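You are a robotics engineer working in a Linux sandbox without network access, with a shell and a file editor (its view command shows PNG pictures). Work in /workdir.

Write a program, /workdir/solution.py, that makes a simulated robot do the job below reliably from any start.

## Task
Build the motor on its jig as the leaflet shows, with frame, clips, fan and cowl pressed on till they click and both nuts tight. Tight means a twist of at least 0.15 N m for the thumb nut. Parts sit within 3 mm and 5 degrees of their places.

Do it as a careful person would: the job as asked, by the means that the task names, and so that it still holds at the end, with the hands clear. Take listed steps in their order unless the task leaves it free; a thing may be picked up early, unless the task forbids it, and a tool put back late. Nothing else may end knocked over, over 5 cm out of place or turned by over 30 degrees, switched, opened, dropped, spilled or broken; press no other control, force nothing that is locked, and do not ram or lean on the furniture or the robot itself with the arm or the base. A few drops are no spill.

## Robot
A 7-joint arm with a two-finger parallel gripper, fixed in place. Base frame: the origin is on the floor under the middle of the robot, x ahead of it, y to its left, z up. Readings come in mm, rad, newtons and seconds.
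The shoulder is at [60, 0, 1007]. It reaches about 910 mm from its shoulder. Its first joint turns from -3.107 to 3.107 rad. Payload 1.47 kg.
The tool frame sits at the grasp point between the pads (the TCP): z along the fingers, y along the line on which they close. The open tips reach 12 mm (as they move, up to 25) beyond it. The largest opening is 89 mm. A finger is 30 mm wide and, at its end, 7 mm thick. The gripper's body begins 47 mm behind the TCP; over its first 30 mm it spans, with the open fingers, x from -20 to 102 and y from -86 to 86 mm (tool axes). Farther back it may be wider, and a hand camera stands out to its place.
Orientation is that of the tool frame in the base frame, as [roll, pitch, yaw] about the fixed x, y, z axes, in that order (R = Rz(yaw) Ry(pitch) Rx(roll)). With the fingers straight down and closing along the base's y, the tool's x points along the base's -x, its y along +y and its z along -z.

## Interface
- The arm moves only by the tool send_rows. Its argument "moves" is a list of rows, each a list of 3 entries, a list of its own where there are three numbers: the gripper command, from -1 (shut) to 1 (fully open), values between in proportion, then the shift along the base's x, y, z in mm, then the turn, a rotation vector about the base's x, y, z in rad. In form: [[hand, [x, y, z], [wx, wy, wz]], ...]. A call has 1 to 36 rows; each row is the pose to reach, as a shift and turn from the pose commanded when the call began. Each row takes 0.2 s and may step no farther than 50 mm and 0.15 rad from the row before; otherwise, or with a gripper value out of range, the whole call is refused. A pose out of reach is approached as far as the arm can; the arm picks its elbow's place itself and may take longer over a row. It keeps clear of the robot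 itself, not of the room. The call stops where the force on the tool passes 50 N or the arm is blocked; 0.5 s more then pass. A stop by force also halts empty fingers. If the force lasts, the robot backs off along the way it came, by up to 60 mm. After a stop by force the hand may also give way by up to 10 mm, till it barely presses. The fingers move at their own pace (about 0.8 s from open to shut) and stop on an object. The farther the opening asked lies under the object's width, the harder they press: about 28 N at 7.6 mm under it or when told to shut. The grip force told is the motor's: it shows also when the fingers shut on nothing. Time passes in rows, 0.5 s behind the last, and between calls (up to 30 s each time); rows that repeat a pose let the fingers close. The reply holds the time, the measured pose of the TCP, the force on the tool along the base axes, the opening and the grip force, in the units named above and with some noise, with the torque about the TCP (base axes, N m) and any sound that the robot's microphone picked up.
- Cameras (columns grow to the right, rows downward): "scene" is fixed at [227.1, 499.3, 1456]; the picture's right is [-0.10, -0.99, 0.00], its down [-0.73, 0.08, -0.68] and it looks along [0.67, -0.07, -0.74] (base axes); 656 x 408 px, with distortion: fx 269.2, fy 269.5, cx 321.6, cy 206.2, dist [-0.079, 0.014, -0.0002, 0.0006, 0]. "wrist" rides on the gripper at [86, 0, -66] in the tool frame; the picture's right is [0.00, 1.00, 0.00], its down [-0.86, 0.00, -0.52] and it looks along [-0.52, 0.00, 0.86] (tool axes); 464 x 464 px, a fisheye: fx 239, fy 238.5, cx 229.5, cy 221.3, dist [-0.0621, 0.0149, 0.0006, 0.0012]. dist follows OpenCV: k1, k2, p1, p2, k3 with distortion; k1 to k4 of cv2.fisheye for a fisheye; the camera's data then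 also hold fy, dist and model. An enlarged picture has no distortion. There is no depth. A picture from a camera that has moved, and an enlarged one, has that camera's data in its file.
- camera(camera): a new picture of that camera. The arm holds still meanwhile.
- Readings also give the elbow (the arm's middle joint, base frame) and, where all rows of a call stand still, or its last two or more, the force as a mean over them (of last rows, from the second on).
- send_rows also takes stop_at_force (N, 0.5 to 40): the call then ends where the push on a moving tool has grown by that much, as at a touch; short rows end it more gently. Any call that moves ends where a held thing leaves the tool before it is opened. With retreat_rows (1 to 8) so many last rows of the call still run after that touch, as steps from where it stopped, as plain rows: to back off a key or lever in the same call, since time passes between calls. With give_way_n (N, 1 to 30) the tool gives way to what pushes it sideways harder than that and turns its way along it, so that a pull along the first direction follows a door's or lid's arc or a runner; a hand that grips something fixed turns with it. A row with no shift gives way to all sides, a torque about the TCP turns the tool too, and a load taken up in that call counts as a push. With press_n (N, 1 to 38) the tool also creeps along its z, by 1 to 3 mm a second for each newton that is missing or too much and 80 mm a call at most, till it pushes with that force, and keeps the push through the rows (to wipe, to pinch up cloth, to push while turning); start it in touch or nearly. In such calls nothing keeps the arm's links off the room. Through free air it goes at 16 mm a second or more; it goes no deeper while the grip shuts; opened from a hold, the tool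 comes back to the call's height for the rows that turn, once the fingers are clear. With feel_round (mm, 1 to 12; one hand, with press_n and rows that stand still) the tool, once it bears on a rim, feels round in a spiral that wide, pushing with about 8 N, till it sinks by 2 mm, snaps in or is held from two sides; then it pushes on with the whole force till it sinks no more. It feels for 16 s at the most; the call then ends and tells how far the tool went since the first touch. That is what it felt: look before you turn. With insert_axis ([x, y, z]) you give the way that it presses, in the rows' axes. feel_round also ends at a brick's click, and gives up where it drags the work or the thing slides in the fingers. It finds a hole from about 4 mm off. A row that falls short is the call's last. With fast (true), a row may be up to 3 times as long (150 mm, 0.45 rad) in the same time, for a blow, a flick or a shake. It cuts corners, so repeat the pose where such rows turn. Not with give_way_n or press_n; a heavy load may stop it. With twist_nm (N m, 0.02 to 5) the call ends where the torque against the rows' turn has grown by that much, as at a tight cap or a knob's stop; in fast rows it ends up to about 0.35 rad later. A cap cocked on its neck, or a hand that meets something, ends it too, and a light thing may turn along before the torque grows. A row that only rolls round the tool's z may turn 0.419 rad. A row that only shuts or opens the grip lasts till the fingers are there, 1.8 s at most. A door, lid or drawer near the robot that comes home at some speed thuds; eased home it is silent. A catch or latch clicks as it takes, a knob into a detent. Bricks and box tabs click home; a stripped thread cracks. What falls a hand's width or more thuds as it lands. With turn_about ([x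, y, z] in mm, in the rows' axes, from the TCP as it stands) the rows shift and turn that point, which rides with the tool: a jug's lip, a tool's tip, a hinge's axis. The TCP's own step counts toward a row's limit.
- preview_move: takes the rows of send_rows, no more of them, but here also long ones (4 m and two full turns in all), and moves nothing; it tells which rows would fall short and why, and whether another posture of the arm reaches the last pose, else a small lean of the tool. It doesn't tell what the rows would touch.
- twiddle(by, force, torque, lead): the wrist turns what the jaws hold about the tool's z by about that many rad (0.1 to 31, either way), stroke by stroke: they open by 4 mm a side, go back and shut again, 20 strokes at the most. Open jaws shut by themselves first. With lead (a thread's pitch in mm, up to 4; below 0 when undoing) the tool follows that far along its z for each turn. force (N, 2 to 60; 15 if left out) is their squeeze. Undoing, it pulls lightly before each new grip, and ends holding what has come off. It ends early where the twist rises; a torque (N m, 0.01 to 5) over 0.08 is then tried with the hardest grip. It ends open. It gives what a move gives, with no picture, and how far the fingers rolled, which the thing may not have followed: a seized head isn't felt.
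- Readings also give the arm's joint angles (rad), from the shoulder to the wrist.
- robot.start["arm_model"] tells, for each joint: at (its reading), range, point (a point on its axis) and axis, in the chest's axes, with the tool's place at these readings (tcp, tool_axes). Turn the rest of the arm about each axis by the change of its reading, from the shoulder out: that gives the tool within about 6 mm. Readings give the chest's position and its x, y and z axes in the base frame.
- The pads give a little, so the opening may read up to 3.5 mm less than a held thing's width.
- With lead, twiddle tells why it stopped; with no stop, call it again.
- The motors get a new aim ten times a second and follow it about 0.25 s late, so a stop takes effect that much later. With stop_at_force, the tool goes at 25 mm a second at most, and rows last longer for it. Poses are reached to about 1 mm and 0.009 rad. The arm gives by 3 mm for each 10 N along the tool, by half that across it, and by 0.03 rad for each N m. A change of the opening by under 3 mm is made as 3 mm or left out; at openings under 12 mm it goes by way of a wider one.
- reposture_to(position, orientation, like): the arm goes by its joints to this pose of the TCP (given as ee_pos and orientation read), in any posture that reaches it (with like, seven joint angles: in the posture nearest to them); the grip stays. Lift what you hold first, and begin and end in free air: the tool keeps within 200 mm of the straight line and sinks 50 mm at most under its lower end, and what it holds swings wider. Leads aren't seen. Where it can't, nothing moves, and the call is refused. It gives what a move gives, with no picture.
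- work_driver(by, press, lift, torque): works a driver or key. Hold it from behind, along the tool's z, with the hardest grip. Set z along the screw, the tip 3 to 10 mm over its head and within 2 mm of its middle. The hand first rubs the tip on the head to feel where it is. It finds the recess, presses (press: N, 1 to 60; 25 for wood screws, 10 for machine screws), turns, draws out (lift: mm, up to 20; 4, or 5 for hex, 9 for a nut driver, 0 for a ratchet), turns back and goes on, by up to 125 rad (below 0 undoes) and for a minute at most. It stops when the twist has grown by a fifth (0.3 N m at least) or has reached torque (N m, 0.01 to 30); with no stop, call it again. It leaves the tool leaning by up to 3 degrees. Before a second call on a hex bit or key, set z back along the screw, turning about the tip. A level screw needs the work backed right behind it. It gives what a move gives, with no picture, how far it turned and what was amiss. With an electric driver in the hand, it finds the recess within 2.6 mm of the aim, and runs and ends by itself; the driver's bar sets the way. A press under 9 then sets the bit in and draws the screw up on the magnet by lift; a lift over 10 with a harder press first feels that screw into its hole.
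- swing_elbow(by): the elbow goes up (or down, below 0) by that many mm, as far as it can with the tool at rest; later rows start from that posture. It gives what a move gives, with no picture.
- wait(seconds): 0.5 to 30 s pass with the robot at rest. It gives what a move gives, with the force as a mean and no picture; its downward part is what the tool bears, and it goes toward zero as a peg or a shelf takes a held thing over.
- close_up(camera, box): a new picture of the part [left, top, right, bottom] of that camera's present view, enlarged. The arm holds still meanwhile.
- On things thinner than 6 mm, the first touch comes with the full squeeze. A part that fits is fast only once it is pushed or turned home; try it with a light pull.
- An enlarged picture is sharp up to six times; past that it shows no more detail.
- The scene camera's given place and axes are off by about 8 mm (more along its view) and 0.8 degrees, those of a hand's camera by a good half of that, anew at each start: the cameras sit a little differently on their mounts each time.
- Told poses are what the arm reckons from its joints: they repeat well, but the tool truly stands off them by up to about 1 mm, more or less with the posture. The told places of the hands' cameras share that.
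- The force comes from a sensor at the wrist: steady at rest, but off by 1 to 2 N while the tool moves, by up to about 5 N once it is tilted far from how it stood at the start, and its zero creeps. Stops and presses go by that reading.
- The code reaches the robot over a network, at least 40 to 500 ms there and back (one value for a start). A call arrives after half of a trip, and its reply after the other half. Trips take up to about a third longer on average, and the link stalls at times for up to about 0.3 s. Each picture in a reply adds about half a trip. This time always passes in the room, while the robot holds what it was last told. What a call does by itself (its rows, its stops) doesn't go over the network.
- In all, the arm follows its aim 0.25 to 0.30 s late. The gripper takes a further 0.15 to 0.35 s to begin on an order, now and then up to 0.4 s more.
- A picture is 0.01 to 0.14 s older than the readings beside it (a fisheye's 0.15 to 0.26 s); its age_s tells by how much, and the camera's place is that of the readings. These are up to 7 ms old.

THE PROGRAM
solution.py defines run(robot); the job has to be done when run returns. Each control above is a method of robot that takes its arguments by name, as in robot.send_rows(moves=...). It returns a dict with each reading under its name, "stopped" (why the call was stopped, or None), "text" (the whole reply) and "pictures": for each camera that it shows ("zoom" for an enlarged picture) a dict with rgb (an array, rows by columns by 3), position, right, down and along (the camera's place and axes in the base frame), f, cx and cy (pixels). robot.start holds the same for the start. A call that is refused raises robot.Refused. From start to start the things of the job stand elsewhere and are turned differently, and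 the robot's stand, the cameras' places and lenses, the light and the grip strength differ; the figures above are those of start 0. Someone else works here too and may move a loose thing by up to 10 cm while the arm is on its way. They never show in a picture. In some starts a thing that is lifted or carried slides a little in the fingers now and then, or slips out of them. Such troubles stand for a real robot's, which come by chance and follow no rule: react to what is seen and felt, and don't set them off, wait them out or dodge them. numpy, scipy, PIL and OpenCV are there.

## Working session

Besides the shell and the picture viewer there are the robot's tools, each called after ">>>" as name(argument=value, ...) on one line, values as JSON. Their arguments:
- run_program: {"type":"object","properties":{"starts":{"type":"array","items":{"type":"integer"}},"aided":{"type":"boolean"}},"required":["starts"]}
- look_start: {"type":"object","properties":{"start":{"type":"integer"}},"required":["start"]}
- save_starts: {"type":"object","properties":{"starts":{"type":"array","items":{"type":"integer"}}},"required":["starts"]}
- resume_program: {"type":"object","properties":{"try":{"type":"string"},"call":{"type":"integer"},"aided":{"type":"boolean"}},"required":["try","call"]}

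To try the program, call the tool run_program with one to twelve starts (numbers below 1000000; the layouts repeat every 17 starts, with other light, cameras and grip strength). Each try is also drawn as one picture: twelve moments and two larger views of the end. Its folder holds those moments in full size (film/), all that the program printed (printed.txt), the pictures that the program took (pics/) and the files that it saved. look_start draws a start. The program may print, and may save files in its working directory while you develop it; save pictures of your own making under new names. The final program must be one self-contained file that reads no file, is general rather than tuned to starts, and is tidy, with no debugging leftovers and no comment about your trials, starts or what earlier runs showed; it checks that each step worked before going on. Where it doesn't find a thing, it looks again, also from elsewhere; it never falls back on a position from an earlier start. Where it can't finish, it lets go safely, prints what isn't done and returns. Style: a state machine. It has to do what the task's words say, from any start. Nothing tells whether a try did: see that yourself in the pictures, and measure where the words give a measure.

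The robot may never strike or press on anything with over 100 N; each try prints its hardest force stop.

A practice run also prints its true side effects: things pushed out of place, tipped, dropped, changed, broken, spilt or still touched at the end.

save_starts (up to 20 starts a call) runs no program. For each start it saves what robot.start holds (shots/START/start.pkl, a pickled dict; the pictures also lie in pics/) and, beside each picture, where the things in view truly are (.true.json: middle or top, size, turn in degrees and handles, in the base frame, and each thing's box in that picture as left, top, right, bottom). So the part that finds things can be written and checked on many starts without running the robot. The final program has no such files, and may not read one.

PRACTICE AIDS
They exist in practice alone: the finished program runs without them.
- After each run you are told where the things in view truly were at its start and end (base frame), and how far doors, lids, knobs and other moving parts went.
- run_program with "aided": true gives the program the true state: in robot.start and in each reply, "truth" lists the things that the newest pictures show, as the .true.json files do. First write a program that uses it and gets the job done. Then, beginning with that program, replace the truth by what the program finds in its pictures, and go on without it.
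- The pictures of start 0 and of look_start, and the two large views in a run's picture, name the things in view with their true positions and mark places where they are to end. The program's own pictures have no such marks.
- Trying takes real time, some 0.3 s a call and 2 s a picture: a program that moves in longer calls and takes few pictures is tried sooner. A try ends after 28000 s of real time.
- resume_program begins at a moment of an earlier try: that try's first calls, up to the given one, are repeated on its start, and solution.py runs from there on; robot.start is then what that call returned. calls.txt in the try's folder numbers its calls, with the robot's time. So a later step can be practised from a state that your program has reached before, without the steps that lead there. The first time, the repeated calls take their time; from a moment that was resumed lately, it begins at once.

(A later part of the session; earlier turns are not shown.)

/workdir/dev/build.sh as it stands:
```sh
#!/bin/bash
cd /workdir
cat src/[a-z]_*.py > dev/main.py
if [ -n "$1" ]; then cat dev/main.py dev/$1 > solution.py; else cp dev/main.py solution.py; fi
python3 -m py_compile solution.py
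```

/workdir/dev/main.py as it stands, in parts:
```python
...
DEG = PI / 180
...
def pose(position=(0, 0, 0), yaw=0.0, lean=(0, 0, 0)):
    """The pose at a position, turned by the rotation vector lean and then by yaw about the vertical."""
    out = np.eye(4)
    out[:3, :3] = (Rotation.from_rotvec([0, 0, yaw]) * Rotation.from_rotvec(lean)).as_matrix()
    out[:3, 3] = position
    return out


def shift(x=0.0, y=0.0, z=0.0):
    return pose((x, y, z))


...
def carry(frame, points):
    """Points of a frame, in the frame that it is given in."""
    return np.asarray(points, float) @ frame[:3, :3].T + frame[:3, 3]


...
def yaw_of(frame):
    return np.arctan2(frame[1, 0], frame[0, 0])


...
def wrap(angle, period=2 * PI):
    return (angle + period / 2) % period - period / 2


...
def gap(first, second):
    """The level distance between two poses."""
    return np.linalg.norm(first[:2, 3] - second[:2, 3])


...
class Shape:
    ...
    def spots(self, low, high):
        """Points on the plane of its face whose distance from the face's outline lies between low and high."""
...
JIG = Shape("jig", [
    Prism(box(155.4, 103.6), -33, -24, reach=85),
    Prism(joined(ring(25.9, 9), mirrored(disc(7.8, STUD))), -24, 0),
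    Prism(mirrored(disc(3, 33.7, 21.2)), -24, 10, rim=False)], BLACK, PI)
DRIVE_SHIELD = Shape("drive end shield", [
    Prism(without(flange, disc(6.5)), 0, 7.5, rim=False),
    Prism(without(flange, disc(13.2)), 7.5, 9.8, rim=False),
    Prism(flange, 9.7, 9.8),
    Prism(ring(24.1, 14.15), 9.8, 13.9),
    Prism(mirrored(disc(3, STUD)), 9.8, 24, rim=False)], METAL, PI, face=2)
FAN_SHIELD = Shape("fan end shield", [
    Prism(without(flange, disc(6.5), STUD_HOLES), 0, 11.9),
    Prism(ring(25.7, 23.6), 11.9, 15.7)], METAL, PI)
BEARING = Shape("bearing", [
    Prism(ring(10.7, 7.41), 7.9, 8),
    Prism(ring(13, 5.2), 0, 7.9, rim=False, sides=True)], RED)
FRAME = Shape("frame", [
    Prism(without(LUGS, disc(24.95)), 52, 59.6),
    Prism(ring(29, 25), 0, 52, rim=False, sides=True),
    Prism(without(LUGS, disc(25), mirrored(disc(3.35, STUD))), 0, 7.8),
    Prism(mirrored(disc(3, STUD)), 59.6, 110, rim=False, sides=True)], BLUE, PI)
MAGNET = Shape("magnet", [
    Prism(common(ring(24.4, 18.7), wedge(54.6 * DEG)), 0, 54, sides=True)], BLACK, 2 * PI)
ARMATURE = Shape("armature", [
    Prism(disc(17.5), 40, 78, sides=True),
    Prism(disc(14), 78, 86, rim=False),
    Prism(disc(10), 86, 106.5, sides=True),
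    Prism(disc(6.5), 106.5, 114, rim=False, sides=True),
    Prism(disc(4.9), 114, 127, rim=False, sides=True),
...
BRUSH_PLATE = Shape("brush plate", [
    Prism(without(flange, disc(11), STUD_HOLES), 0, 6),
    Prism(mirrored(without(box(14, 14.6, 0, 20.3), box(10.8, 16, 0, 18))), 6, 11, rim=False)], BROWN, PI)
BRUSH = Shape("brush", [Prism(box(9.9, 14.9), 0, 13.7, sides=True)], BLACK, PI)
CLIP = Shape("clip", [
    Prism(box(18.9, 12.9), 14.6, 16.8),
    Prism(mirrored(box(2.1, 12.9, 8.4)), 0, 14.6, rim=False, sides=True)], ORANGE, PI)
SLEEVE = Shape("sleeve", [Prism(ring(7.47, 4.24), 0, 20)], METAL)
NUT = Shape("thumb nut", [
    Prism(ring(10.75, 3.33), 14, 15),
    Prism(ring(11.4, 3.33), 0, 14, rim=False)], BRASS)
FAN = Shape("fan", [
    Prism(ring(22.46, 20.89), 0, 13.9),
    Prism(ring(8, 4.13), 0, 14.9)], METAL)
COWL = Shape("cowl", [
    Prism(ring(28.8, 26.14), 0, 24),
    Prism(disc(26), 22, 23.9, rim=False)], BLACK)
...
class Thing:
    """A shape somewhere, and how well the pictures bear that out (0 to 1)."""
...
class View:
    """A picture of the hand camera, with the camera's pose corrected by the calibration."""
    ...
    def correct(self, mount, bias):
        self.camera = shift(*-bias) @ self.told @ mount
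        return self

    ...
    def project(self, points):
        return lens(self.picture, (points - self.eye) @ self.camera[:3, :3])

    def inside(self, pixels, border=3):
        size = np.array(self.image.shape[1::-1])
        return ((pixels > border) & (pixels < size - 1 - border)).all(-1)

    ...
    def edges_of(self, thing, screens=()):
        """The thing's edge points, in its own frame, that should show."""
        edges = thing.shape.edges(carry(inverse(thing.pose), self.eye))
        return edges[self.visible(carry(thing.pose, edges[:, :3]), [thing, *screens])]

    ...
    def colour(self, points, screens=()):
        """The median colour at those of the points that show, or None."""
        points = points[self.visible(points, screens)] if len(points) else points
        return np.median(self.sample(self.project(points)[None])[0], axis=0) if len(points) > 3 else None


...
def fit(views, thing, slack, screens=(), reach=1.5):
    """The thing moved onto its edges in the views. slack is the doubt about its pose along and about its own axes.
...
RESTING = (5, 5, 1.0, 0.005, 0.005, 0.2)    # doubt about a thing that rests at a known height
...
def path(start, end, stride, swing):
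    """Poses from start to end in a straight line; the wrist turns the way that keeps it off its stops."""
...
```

View /workdir/pics/s0.png

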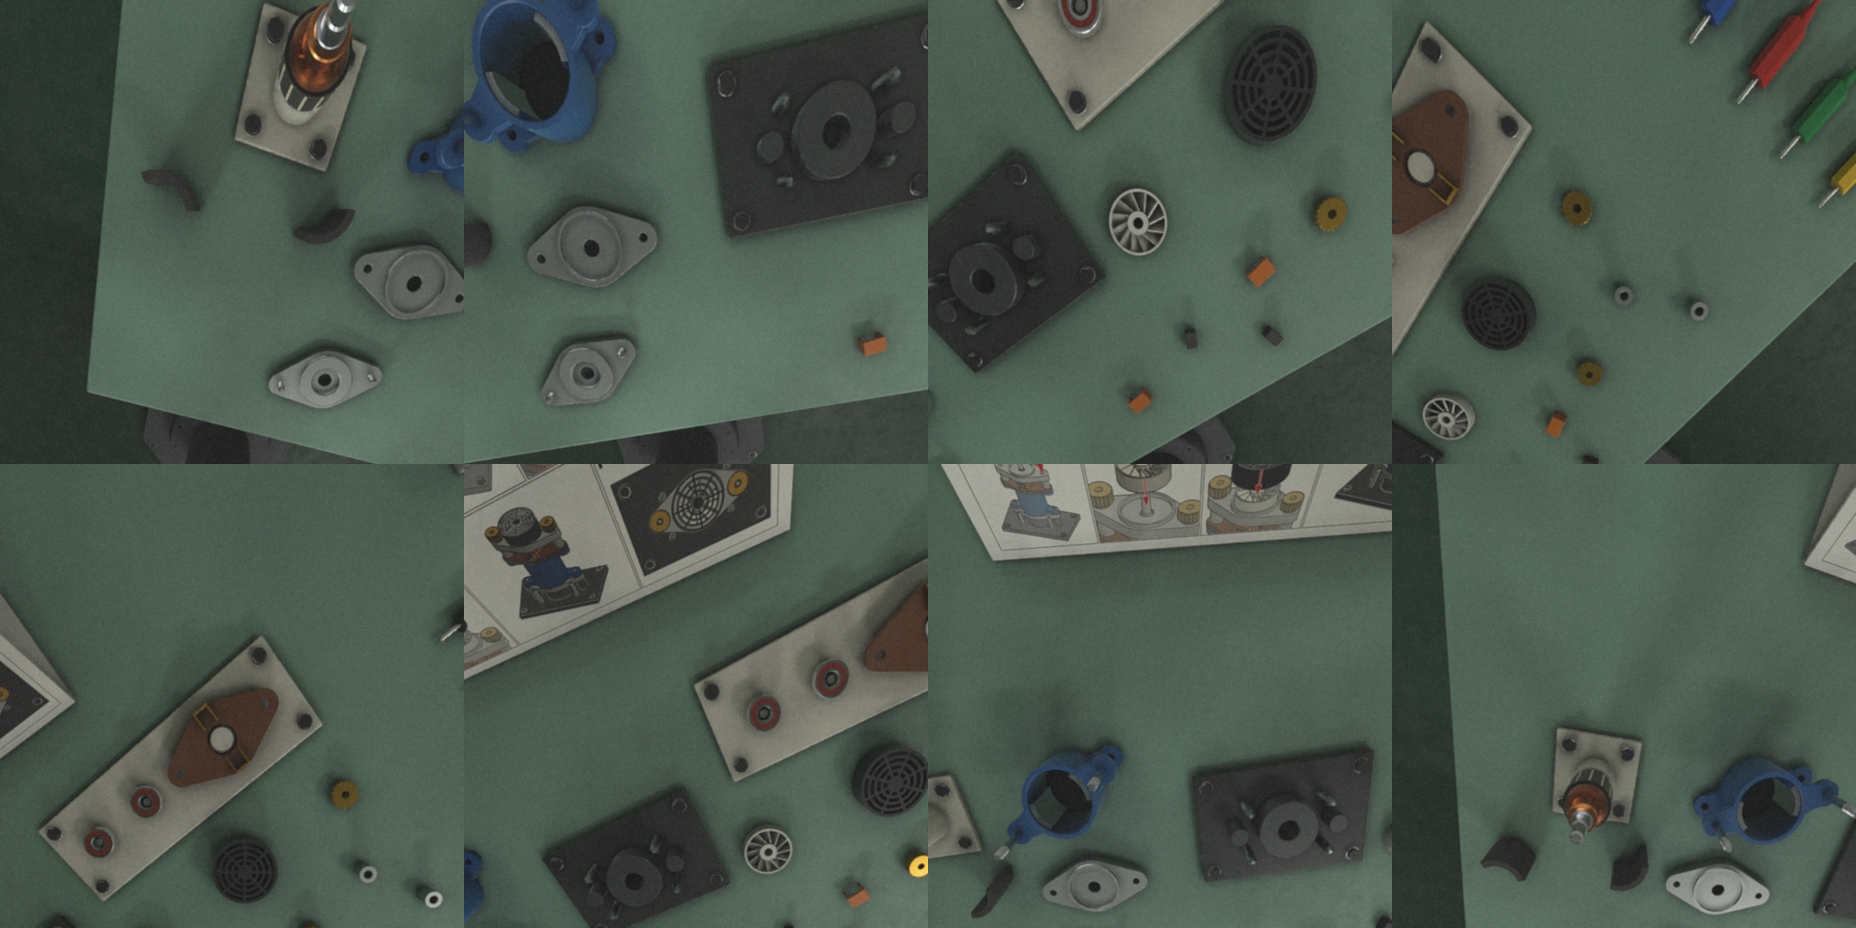

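```bash
cd /workdir; python3 - <<'E'
import json
t=json.load(open('shots/0/pics/000_scene.true.json'))
print(json.dumps(t)[:1500])
E
python3 - <<'E'
import pickle,cv2,numpy as np
rows=[]
for r in ['008_start2','009_start7','009_start11','009_start12']:
    d=pickle.load(open(f'/workdir/runs/{r}/survey.pkl','rb'))
    ims=[v[1]['rgb'] for v in d['views']]
    rows.append(np.hstack([ims[i] for i in (0,1,2,3,5)]))
m=np.vstack(rows)
cv2.imwrite('/workdir/pics/s1.png',cv2.resize(m[...,::-1],None,fx=.7,fy=.7,interpolation=cv2.INTER_AREA))
E
```

```text
{"time_s": 0.0, "things": [{"name": "drive end shield", "centre": [334.0, 317.0, 752.0], "size": [108.0, 58.0, 24.0], "yaw": -24.0, "tilt": 0, "foot_top_z": [740.0, 764.0], "box": [386, 348, 413, 398]}, {"name": "small ball bearing", "centre": [765.0, 197.0, 762.0], "size": [26.0, 26.0, 8.0], "yaw": -45.0, "tilt": 0, "foot_top_z": [758.0, 766.0], "box": [393, 218, 402, 226]}, {"name": "small ball bearing", "centre": [804.0, 159.0, 762.0], "size": [26.0, 26.0, 8.0], "yaw": -43.0, "tilt": 0, "foot_top_z": [758.0, 766.0], "box": [401, 209, 409, 215]}, {"name": "curved magnet", "centre": [297.0, 513.0, 767.0], "size": [41.0, 14.0, 54.0], "yaw": -61.0, "tilt": 0, "foot_top_z": [740.0, 794.0], "box": [310, 394, 326, 410]}, {"name": "curved magnet", "centre": [380.0, 438.0, 767.0], "size": [41.0, 14.0, 54.0], "yaw": 177.0, "tilt": 0, "foot_top_z": [740.0, 794.0], "box": [341, 344, 350, 368]}, {"name": "small armature", "centre": [400.0, 520.0, 821.0], "size": [35.0, 35.0, 146.0], "yaw": -45.0, "tilt": 0, "foot_top_z": [748.0, 894.0], "box": [301, 333, 317, 356]}, {"name": "brush plate", "centre": [861.0, 101.0, 764.0], "size": [108.0, 58.0, 11.0], "yaw": -45.0, "tilt": 0, "foot_top_z": [758.0, 769.0], "box": [406, 190, 423, 209]}, {"name":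 "small carbon brush", "centre": [577.0, 80.0, 747.0], "size": [10.0, 15.0, 14.0], "yaw": -69.0, "tilt": 0, "foot_top_z": [740.0, 754.0], "box": [448, 266, 456, 273]}, {"name": "spacer sleeve", "centre": [763.0, -39.0, 750.0], "size": [15.0, 15.0, 
```

View /workdir/pics/s1.png

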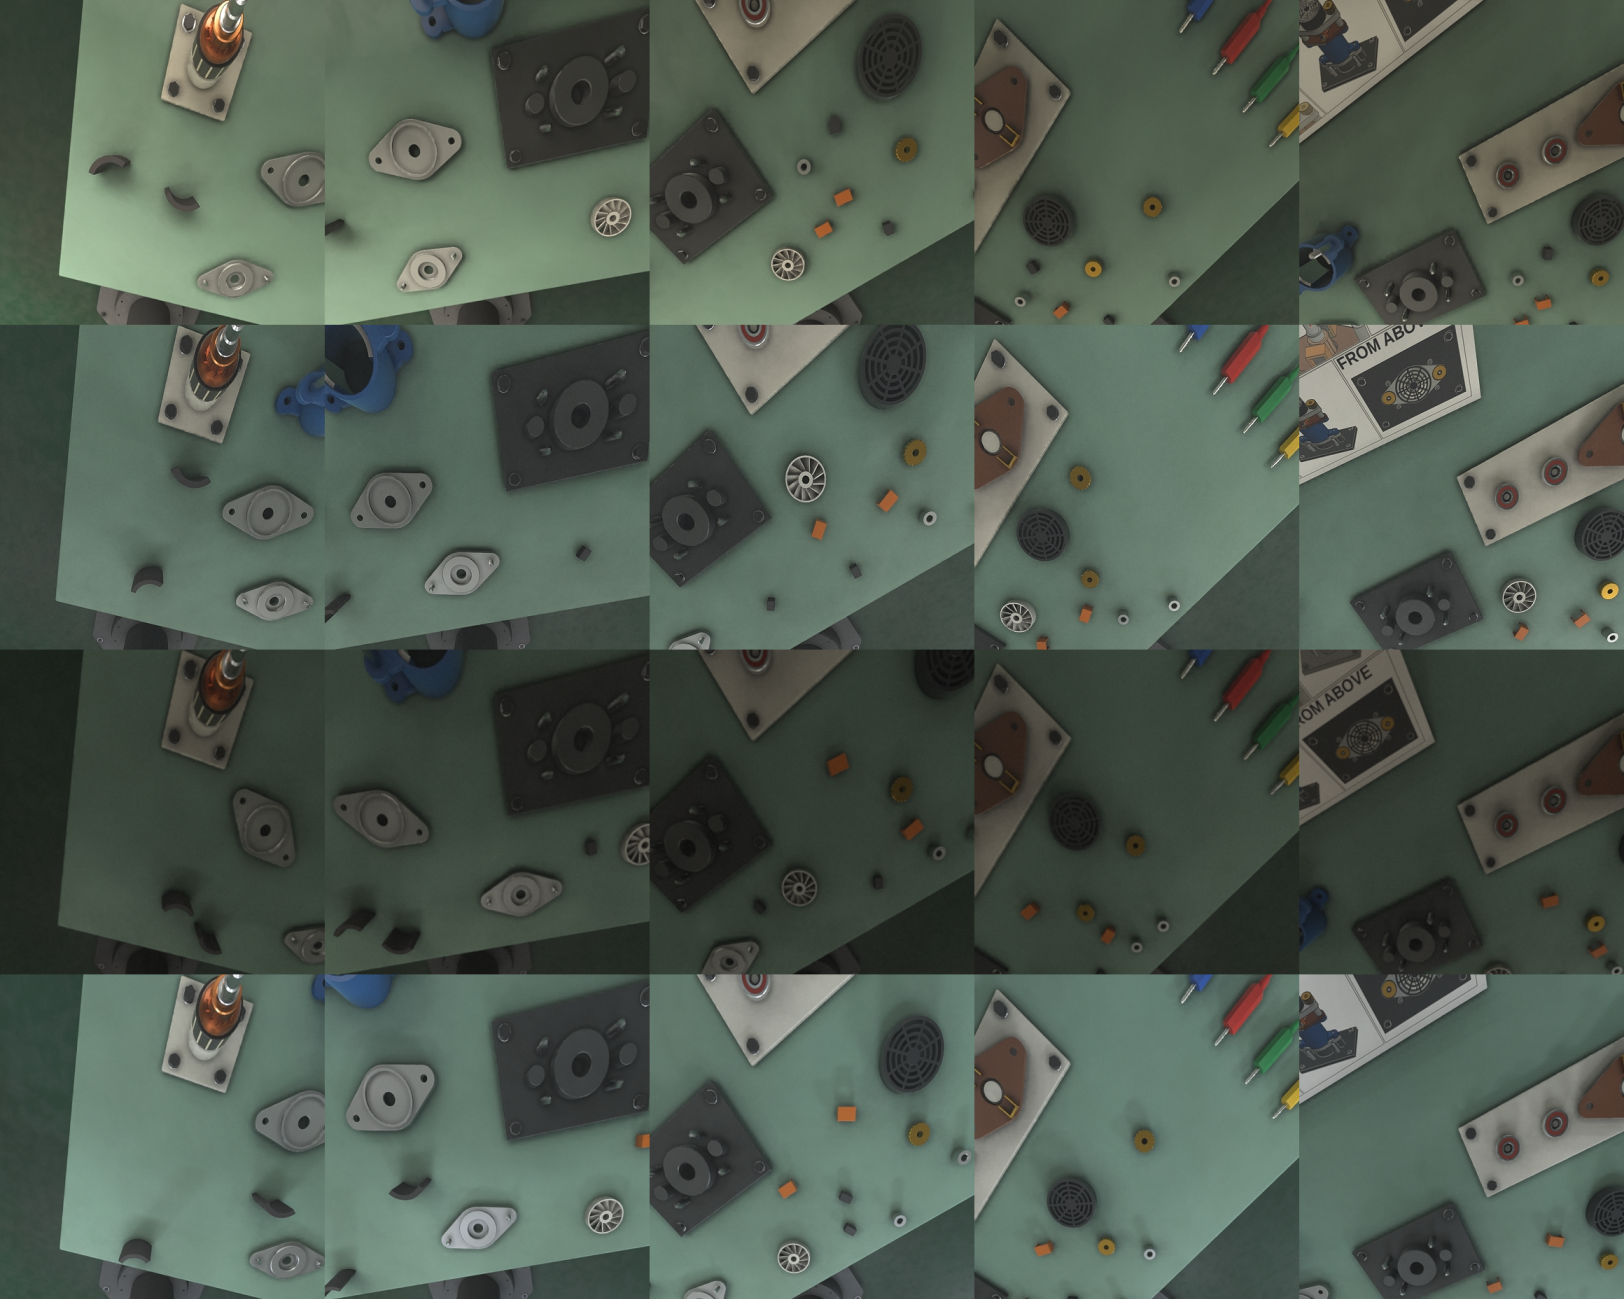

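```bash
cd /workdir; python3 - <<'E'
import pickle,cv2,numpy as np
rows=[]
for r in ['008_start2','009_start7','009_start11','009_start12']:
    d=pickle.load(open(f'/workdir/runs/{r}/survey.pkl','rb'))
    ims=[]
    for i in (0,1,2,3,5):
        im=cv2.GaussianBlur(d['views'][i][1]['rgb'].astype(np.float32),(0,0),1.0)
        l=np.log(im+2)
        t=np.dstack([l[...,0]-l[...,1],l[...,2]-l[...,1]])
        b=np.median(t.reshape(-1,2),0)
        dist=np.linalg.norm(t-b,axis=2)
        ims.append(np.clip(dist/0.3*255,0,255))
        if i==1: print(r,b)
    rows.append(np.hstack(ims))
m=np.vstack(rows).astype(np.uint8)
cv2.imwrite('/workdir/pics/s1.png',cv2.resize(m,None,fx=.6,fy=.6,interpolation=cv2.INTER_AREA))
E
```

```text
008_start2 [-0.15350294 -0.18962264]
009_start7 [-0.18413186 -0.11225319]
009_start11 [-0.16362405 -0.15595031]
009_start12 [-0.20952559 -0.09233141]
```

View /workdir/pics/s1.png

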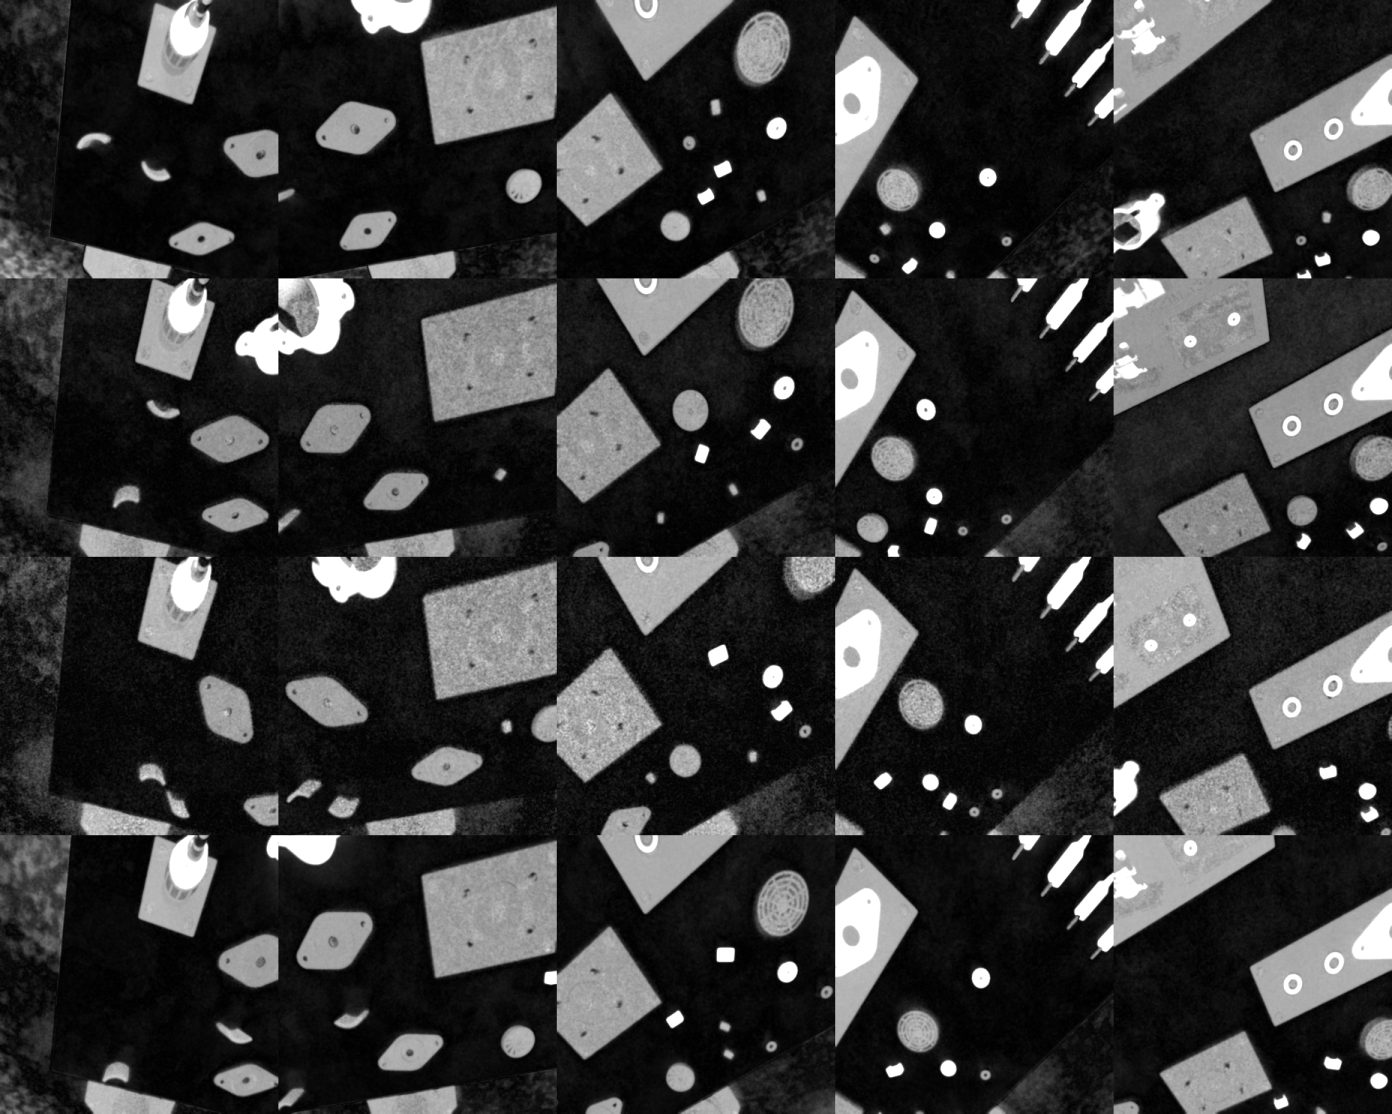

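```bash
cd /workdir; dev/build.sh t_survey.py; cat > dev/off.py <<'E'
import sys,pickle,json,glob,time
sys.path.insert(0,'/workdir/dev')
from main import *
np.set_printoptions(precision=2,suppress=True,linewidth=170)
NAMES={'drive end shield':DRIVE_SHIELD,'fan end shield':FAN_SHIELD,'small ball bearing':BEARING,'curved magnet':MAGNET,'small armature':ARMATURE,'brush plate':BRUSH_PLATE,
 'small carbon brush':BRUSH,'spacer sleeve':SLEEVE,'thumb nut':NUT,'brush clip':CLIP,'motor frame':FRAME}
def shape_of(n):
    if n in NAMES: return NAMES[n]
    if 'cowl' in n: return COWL
    if 'fan' in n: return FAN
def truth(s):
    out=[]
    for f in glob.glob(f'/workdir/shots/{s%17}/pics/*.true.json'):
        for t in json.load(open(f))['things']:
            sh=shape_of(t['name'])
            if sh is None: continue
            P=pose((*t['centre'][:2],t['foot_top_z'][0]),t['yaw']*DEG)
            if sh is MAGNET: P=P@shift(y=-17.6)
            if not any(o.shape is sh and gap(o.pose,P)<3 for o in out): out.append(Thing(sh,P))
    return out
def load(r):
    d=pickle.load(open(f'/workdir/runs/{r}/survey.pkl','rb'))
    views=[View(p,t,w).correct(d['mount'],d['bias']) for c,p,t,w in d['views']]
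    cal=[View(p,t,w).correct(d['mount'],d['bias']) for p,t,w in d['cal']]
    return d,views,cal
RUNS=['008_start2','009_start0','009_start7','009_start11','009_start12']
def draw(view,things,k=2):
    im=cv2.resize(view.picture['rgb'][...,::-1],None,fx=k,fy=k,interpolation=cv2.INTER_CUBIC)
    im=np.clip(im*(200/np.percentile(im,99)),0,255).astype(np.uint8).copy()
    for t in things:
        e=view.edges_of(t)
        if len(e)==0: continue
        for p in view.project(carry(t.pose,e[:,:3])):
            cv2.circle(im,(int((p[0]+.5)*k),int((p[1]+.5)*k)),0 if k<2 else 1,(0,0,255),-1)
    return im
E
cat > dev/x1.py <<'E'
from off import *
from collections import defaultdict
st=defaultdict(list)
for r in RUNS:
    d,views,cal=load(r); s=int(r.split('start')[1])
    J=Thing(JIG,d['J'])
    grey=np.median([cal[i].colour(carry(J.pose,np.array([[x,y,-24] for x in range(-60,61,10) for y in (-42,-36,36,42)])),[J]) for i in range(len(cal))],0)
    for t in truth(s):
        for v in views:
            if not v.inside(v.project(t.middle),t.shape.radius*1.2): continue
            f=fit([v],t,RESTING,reach=2.5)
            c=v.colour(carry(f.pose,t.shape.spots(-99,-0.9)),[f])
            b=v.colour(carry(f.pose,t.shape.spots(8,14)),[f])
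            if c is None or b is None: continue
            tint=lambda c:np.array([np.log((c[0]+2)/(c[1]+2)),np.log((c[2]+2)/(c[1]+2))])
            st[t.shape.name].append([*(tint(c)-tint(grey)),c.mean()/b.mean(),*(tint(b)-tint(grey)),f.score,*(f.pose[:3,3]-t.pose[:3,3]),wrap(yaw_of(f.pose)-yaw_of(t.pose))/DEG])
for k,v in st.items():
    v=np.array(v); print(k,len(v)); print('  ',np.percentile(v,5,axis=0)); print('  ',np.median(v,0)); print('  ',np.percentile(v,95,axis=0))
E
cd dev; python3 x1.py
```

```text
drive end shield 7
   [-0.02 -0.02  1.01 -0.18 -0.11  0.79 -1.05 -0.45 -0.71 -0.36]
   [ 0.01 -0.01  1.2  -0.16 -0.1   0.9  -0.29  0.09 -0.25 -0.13]
   [ 0.02  0.01  1.25 -0.16 -0.1   0.99  0.75  0.3   0.66  0.28]
bearing 20
   [ 0.5  -0.09  0.48  0.03 -0.09  0.44 -0.41 -1.07 -0.32 -0.  ]
   [ 0.56 -0.07  0.5   0.03 -0.08  0.5   0.16 -0.36 -0.15  0.  ]
   [ 0.64 -0.05  0.54  0.04 -0.06  0.72  0.99  1.28  0.14  0.  ]
magnet 17
   [ 0.01 -0.01  0.56 -0.18 -0.11  0.78 -1.35 -0.27 -0.12 -3.61]
   [ 0.02  0.    0.64 -0.16 -0.1   0.93 -0.83  0.37  0.19 -0.39]
   [ 0.05  0.02  0.73 -0.12 -0.07  0.97 -0.02  1.13  0.9   1.99]
armature 10
   [ 0.24 -0.42  0.77 -0.15 -0.12  0.61 -2.   -0.72 -0.13 -0.  ]
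   [ 0.33 -0.36  0.92 -0.06 -0.1   0.76 -0.83  0.14  0.62  0.  ]
   [ 0.37 -0.26  1.31  0.   -0.09  0.85  0.77  1.03  1.07  0.  ]
brush plate 5
   [ 0.29 -0.18  0.52  0.03 -0.08  0.6  -0.79  0.47 -0.22 -0.03]
   [ 0.33 -0.17  0.52  0.03 -0.07  0.67 -0.48  0.79  0.11  0.07]
   [ 0.33 -0.13  0.56  0.04 -0.06  0.74  0.34  1.08  0.98  0.23]
brush 15
   [-0.01  0.    0.58 -0.18 -0.11  0.67 -1.17 -0.28 -0.22 -1.03]
   [ 0.01  0.02  0.62 -0.16 -0.1   0.88 -0.13  0.19 -0.04  0.89]
   [ 0.02  0.03  0.64 -0.15 -0.09  1.    0.39  1.03  0.02  2.38]
sleeve 18
   [-0.01 -0.03  1.09 -0.18 -0.11  0.69 -1.02 -0.92 -0.26 -0.  ]
   [-0.   -0.01  1.33 -0.16 -0.1   0.8  -0.09 -0.03 -0.18 -0.  ]
   [ 0.01  0.01  1.79 -0.14 -0.09  0.96  0.47  0.8  -0.05  0.  ]
fan end shield 9
   [-0.01 -0.04  1.06 -0.18 -0.11  0.79 -1.23 -0.25  0.12 -0.41]
   [ 0.   -0.02  1.15 -0.17 -0.1   0.9  -0.66  0.39  0.41 -0.31]
   [ 0.02 -0.    1.36 -0.16 -0.09  0.95  0.27  0.62  0.97  0.17]
frame 8
   [-0.34  0.33  0.8  -0.18 -0.09  0.64 -0.87  0.34  0.11 -0.35]
   [-0.3   0.34  0.89 -0.17 -0.08  0.69 -0.21  0.79  1.22 -0.16]
   [-0.27  0.37  0.94 -0.15 -0.06  0.75  0.48  1.17  1.88  0.13]
clip 26
   [ 0.47 -0.63  0.94 -0.18 -0.11  0.88 -1.17 -0.32 -0.04 -1.2 ]
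   [ 0.54 -0.54  0.99 -0.16 -0.1   1.   -0.23  0.26  0.06 -0.11]
   [ 0.57 -0.36  1.06 -0.14 -0.09  1.    0.44  0.97  0.26  1.43]
thumb nut 14
   [ 0.19 -0.79  0.7  -0.18 -0.12  0.7  -1.09 -0.36 -0.1  -0.  ]
   [ 0.23 -0.69  0.79 -0.17 -0.1   0.82 -0.12  0.22  0.26  0.  ]
   [ 0.25 -0.61  1.29 -0.15 -0.09  1.    0.96  0.98  0.36  0.  ]
```

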